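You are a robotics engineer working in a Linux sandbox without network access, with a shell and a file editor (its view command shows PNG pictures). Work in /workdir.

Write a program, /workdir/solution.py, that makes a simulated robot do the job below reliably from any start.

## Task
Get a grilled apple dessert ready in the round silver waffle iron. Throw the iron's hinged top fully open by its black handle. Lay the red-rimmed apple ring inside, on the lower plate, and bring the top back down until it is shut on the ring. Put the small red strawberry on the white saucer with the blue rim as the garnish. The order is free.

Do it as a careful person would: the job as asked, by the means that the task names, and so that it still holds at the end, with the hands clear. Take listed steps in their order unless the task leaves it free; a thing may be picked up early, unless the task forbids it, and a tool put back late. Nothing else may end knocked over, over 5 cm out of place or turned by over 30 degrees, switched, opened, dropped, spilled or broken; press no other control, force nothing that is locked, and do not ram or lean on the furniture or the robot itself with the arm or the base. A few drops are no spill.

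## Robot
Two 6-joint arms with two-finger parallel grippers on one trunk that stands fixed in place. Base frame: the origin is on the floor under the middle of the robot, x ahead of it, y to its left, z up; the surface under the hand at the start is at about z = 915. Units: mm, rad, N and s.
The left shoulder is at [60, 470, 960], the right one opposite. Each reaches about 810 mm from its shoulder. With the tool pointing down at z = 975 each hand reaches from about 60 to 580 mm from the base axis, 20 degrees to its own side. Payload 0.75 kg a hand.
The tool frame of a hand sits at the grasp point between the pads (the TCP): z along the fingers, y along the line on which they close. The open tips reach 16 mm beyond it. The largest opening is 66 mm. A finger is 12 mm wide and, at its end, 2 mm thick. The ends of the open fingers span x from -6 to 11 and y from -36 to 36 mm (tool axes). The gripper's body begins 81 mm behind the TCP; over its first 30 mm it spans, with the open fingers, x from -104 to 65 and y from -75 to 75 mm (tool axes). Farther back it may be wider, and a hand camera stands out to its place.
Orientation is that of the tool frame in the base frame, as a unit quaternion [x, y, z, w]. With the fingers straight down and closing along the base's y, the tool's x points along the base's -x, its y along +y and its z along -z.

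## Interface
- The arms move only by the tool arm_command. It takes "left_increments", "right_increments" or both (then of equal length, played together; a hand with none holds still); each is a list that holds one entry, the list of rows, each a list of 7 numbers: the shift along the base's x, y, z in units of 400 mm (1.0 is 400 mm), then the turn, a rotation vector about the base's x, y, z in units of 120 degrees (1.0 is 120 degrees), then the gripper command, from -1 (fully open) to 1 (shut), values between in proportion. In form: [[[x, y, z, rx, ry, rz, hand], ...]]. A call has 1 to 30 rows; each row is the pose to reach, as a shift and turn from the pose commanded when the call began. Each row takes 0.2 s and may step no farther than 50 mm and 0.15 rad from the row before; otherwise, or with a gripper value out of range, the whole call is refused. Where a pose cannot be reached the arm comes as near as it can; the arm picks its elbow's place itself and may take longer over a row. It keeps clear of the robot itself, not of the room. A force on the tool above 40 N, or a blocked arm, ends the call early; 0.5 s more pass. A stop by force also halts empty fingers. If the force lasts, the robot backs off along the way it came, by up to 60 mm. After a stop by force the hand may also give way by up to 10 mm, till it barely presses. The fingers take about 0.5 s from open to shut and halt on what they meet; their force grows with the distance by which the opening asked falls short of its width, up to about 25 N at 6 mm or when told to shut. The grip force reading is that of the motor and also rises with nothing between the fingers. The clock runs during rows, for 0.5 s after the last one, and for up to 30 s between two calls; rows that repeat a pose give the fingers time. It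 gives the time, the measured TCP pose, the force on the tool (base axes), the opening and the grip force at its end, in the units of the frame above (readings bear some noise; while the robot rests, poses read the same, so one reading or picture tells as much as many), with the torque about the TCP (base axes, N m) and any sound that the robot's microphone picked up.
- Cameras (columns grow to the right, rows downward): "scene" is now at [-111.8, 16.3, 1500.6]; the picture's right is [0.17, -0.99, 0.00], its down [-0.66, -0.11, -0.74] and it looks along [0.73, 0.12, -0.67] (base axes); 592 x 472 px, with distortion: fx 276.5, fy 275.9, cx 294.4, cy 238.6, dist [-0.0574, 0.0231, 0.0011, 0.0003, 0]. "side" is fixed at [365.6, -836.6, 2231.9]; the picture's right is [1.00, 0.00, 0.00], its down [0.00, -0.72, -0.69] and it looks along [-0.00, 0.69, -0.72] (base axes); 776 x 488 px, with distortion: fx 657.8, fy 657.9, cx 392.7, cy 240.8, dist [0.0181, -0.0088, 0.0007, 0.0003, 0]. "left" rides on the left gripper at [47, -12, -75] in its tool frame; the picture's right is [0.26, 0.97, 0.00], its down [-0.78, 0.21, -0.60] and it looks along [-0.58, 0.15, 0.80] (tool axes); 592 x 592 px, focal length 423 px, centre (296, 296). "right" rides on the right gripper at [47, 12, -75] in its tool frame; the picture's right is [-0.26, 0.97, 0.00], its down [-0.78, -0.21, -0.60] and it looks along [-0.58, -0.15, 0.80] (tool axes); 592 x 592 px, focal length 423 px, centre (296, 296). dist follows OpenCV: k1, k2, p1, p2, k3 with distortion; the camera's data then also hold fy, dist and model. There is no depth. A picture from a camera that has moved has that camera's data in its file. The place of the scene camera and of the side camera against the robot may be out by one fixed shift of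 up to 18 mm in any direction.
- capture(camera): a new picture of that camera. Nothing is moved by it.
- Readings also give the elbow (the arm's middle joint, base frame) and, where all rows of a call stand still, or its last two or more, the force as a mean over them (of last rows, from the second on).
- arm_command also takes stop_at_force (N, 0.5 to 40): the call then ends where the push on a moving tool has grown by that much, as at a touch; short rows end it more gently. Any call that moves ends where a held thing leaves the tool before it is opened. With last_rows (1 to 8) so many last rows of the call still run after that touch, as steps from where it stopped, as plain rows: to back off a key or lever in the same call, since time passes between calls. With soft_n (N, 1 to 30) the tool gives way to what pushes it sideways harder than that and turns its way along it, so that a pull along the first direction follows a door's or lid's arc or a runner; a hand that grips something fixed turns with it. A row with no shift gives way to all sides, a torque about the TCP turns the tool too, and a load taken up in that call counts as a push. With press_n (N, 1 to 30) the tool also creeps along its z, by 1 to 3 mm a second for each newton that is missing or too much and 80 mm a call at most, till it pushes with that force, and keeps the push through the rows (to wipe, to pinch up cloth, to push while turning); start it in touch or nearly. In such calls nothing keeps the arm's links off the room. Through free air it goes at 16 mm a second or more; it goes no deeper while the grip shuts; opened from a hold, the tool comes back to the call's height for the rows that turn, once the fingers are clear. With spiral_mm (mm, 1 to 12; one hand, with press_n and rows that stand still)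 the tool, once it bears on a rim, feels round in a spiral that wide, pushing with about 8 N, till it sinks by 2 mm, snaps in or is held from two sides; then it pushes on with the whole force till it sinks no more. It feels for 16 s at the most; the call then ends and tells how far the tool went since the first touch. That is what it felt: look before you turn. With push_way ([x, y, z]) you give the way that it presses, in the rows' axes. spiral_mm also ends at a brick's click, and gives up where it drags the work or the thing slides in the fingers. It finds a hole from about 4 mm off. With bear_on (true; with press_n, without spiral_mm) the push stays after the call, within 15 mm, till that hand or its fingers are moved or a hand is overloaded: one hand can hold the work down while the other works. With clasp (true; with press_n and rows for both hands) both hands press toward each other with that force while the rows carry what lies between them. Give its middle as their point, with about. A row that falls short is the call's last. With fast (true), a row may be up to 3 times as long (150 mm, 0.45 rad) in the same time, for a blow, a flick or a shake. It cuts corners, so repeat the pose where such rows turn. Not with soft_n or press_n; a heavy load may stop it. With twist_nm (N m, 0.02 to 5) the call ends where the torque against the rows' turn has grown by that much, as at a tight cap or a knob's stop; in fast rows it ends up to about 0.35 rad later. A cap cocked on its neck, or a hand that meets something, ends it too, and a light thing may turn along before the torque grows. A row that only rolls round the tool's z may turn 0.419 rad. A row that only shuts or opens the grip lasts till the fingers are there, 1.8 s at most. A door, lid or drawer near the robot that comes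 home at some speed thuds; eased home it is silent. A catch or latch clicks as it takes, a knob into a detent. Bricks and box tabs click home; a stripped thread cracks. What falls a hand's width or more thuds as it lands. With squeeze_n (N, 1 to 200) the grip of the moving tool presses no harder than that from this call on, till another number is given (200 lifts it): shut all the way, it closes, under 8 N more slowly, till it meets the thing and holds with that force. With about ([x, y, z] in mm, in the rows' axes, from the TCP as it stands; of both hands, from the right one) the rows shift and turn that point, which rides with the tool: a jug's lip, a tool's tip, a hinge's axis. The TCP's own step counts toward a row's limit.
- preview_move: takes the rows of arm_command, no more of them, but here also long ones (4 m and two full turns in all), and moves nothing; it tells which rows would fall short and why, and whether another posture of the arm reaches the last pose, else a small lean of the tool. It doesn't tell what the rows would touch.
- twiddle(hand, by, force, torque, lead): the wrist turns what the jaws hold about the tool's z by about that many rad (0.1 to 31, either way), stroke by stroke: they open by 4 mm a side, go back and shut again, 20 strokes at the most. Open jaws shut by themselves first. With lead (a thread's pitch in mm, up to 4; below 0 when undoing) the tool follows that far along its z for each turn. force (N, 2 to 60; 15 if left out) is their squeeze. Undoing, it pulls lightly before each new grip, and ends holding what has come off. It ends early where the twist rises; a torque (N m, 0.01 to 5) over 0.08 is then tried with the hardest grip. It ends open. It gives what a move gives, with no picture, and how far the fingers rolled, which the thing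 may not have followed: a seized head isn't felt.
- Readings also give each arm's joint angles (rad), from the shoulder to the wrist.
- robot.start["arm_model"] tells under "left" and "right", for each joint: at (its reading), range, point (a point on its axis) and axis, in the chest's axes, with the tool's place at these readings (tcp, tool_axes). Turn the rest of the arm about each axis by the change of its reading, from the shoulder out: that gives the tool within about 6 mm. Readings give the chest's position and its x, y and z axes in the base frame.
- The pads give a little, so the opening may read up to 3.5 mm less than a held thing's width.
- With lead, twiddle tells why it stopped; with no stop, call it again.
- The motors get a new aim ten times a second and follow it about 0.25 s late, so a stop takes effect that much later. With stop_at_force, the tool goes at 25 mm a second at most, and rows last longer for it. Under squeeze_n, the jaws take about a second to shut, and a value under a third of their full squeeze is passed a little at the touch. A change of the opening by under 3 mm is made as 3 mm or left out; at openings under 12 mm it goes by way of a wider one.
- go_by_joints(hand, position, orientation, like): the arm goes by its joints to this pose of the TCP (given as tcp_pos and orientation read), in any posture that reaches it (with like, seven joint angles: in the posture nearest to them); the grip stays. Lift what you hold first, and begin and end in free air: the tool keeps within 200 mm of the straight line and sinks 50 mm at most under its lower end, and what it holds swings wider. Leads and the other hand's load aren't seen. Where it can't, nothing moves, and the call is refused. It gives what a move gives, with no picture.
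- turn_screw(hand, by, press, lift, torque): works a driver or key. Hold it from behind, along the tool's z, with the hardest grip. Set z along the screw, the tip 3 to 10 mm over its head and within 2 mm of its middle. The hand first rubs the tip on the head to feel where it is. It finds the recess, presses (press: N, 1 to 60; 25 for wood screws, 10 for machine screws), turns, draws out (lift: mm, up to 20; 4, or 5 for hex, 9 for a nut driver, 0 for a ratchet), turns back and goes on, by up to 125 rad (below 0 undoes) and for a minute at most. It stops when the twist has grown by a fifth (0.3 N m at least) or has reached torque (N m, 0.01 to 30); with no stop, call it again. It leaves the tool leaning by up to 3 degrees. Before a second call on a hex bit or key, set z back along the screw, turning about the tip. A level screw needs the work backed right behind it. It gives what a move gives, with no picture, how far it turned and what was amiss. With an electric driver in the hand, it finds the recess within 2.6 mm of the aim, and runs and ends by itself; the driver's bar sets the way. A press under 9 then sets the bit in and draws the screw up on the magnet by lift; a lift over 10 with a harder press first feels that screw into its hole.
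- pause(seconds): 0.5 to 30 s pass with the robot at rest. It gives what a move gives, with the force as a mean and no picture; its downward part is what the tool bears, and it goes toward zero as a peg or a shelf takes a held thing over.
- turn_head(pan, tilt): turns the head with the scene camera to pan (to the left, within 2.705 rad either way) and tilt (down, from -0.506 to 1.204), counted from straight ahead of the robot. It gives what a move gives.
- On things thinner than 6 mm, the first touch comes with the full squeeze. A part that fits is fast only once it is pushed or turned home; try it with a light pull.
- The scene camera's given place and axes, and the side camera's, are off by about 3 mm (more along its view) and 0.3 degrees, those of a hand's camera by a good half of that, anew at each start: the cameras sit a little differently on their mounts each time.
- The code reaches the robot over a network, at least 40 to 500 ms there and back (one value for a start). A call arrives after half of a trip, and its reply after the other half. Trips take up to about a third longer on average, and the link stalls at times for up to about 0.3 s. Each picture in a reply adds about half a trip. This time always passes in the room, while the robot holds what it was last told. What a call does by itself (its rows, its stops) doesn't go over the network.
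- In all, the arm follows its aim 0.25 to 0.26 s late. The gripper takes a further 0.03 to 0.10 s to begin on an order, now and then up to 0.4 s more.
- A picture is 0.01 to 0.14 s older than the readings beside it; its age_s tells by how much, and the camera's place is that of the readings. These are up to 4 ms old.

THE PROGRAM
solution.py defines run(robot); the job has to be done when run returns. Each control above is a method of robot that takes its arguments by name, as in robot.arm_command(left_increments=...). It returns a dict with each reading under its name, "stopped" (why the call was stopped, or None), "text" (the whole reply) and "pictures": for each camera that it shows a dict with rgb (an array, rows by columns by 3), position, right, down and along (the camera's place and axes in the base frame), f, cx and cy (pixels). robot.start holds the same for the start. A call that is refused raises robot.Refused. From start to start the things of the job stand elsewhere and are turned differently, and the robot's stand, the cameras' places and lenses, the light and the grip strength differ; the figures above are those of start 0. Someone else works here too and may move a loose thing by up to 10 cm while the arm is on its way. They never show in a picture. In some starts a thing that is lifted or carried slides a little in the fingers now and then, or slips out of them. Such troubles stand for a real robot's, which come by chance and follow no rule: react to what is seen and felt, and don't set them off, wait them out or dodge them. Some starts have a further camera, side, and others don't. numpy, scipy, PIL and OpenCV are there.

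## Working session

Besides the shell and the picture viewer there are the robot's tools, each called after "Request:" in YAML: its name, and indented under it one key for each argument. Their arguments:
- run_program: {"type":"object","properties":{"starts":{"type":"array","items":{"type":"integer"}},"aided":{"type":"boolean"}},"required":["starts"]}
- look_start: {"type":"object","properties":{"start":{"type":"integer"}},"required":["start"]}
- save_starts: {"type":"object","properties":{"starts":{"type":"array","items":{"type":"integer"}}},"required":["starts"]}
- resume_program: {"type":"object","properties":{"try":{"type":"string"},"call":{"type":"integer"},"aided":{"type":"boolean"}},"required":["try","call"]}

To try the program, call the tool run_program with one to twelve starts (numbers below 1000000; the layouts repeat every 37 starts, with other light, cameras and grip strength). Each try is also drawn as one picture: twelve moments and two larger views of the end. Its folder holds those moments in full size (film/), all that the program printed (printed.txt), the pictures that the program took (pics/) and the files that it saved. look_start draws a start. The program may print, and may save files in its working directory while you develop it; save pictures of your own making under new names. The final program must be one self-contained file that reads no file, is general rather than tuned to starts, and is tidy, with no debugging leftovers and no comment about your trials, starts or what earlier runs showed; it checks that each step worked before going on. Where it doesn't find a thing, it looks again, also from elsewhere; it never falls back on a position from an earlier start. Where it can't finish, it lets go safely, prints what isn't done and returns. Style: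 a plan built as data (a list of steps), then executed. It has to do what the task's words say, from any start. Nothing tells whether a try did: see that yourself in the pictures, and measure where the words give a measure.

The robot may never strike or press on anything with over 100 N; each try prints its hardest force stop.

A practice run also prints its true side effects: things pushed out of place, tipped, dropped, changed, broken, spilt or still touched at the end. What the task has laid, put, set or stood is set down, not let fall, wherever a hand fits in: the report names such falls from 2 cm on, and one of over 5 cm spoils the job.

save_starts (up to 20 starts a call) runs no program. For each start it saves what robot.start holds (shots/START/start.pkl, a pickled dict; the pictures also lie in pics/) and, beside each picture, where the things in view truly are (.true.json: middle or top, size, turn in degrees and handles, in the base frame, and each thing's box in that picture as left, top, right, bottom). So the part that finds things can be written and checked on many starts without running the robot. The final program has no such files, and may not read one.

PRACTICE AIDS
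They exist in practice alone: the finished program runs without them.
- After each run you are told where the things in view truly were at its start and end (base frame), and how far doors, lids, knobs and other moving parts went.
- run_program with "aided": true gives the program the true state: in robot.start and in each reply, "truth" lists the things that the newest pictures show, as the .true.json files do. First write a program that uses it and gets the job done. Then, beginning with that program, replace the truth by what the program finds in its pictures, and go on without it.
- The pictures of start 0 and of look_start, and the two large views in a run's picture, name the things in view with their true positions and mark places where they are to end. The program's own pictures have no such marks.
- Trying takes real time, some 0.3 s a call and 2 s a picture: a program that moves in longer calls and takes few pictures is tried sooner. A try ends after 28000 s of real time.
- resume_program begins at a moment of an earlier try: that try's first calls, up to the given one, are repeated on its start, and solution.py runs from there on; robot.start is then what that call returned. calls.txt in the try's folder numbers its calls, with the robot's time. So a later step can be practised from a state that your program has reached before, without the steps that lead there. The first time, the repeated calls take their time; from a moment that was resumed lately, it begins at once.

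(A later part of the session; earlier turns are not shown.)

View /workdir/runs/029_start407021/film.png

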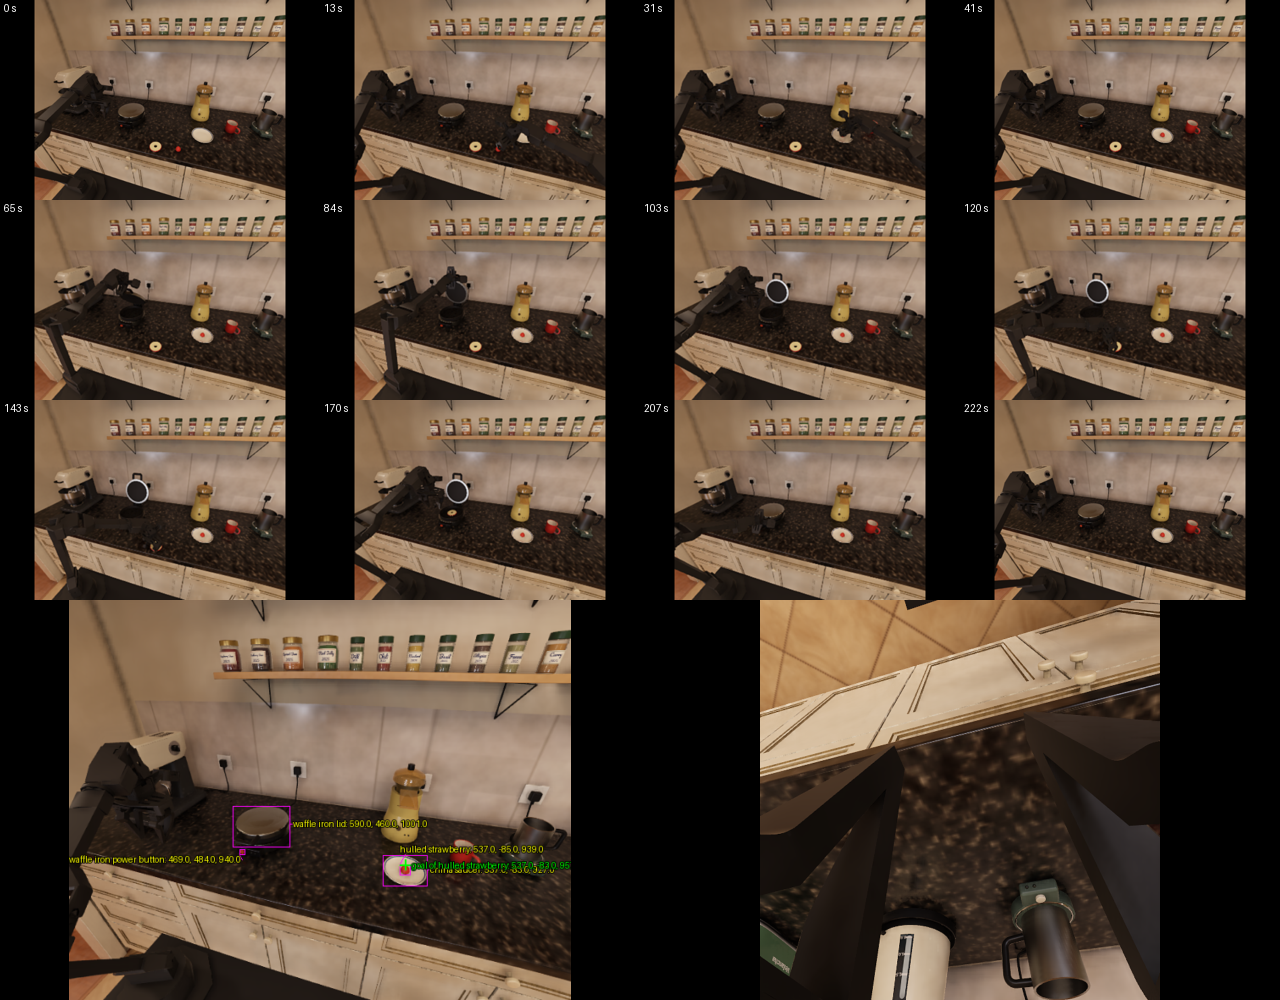

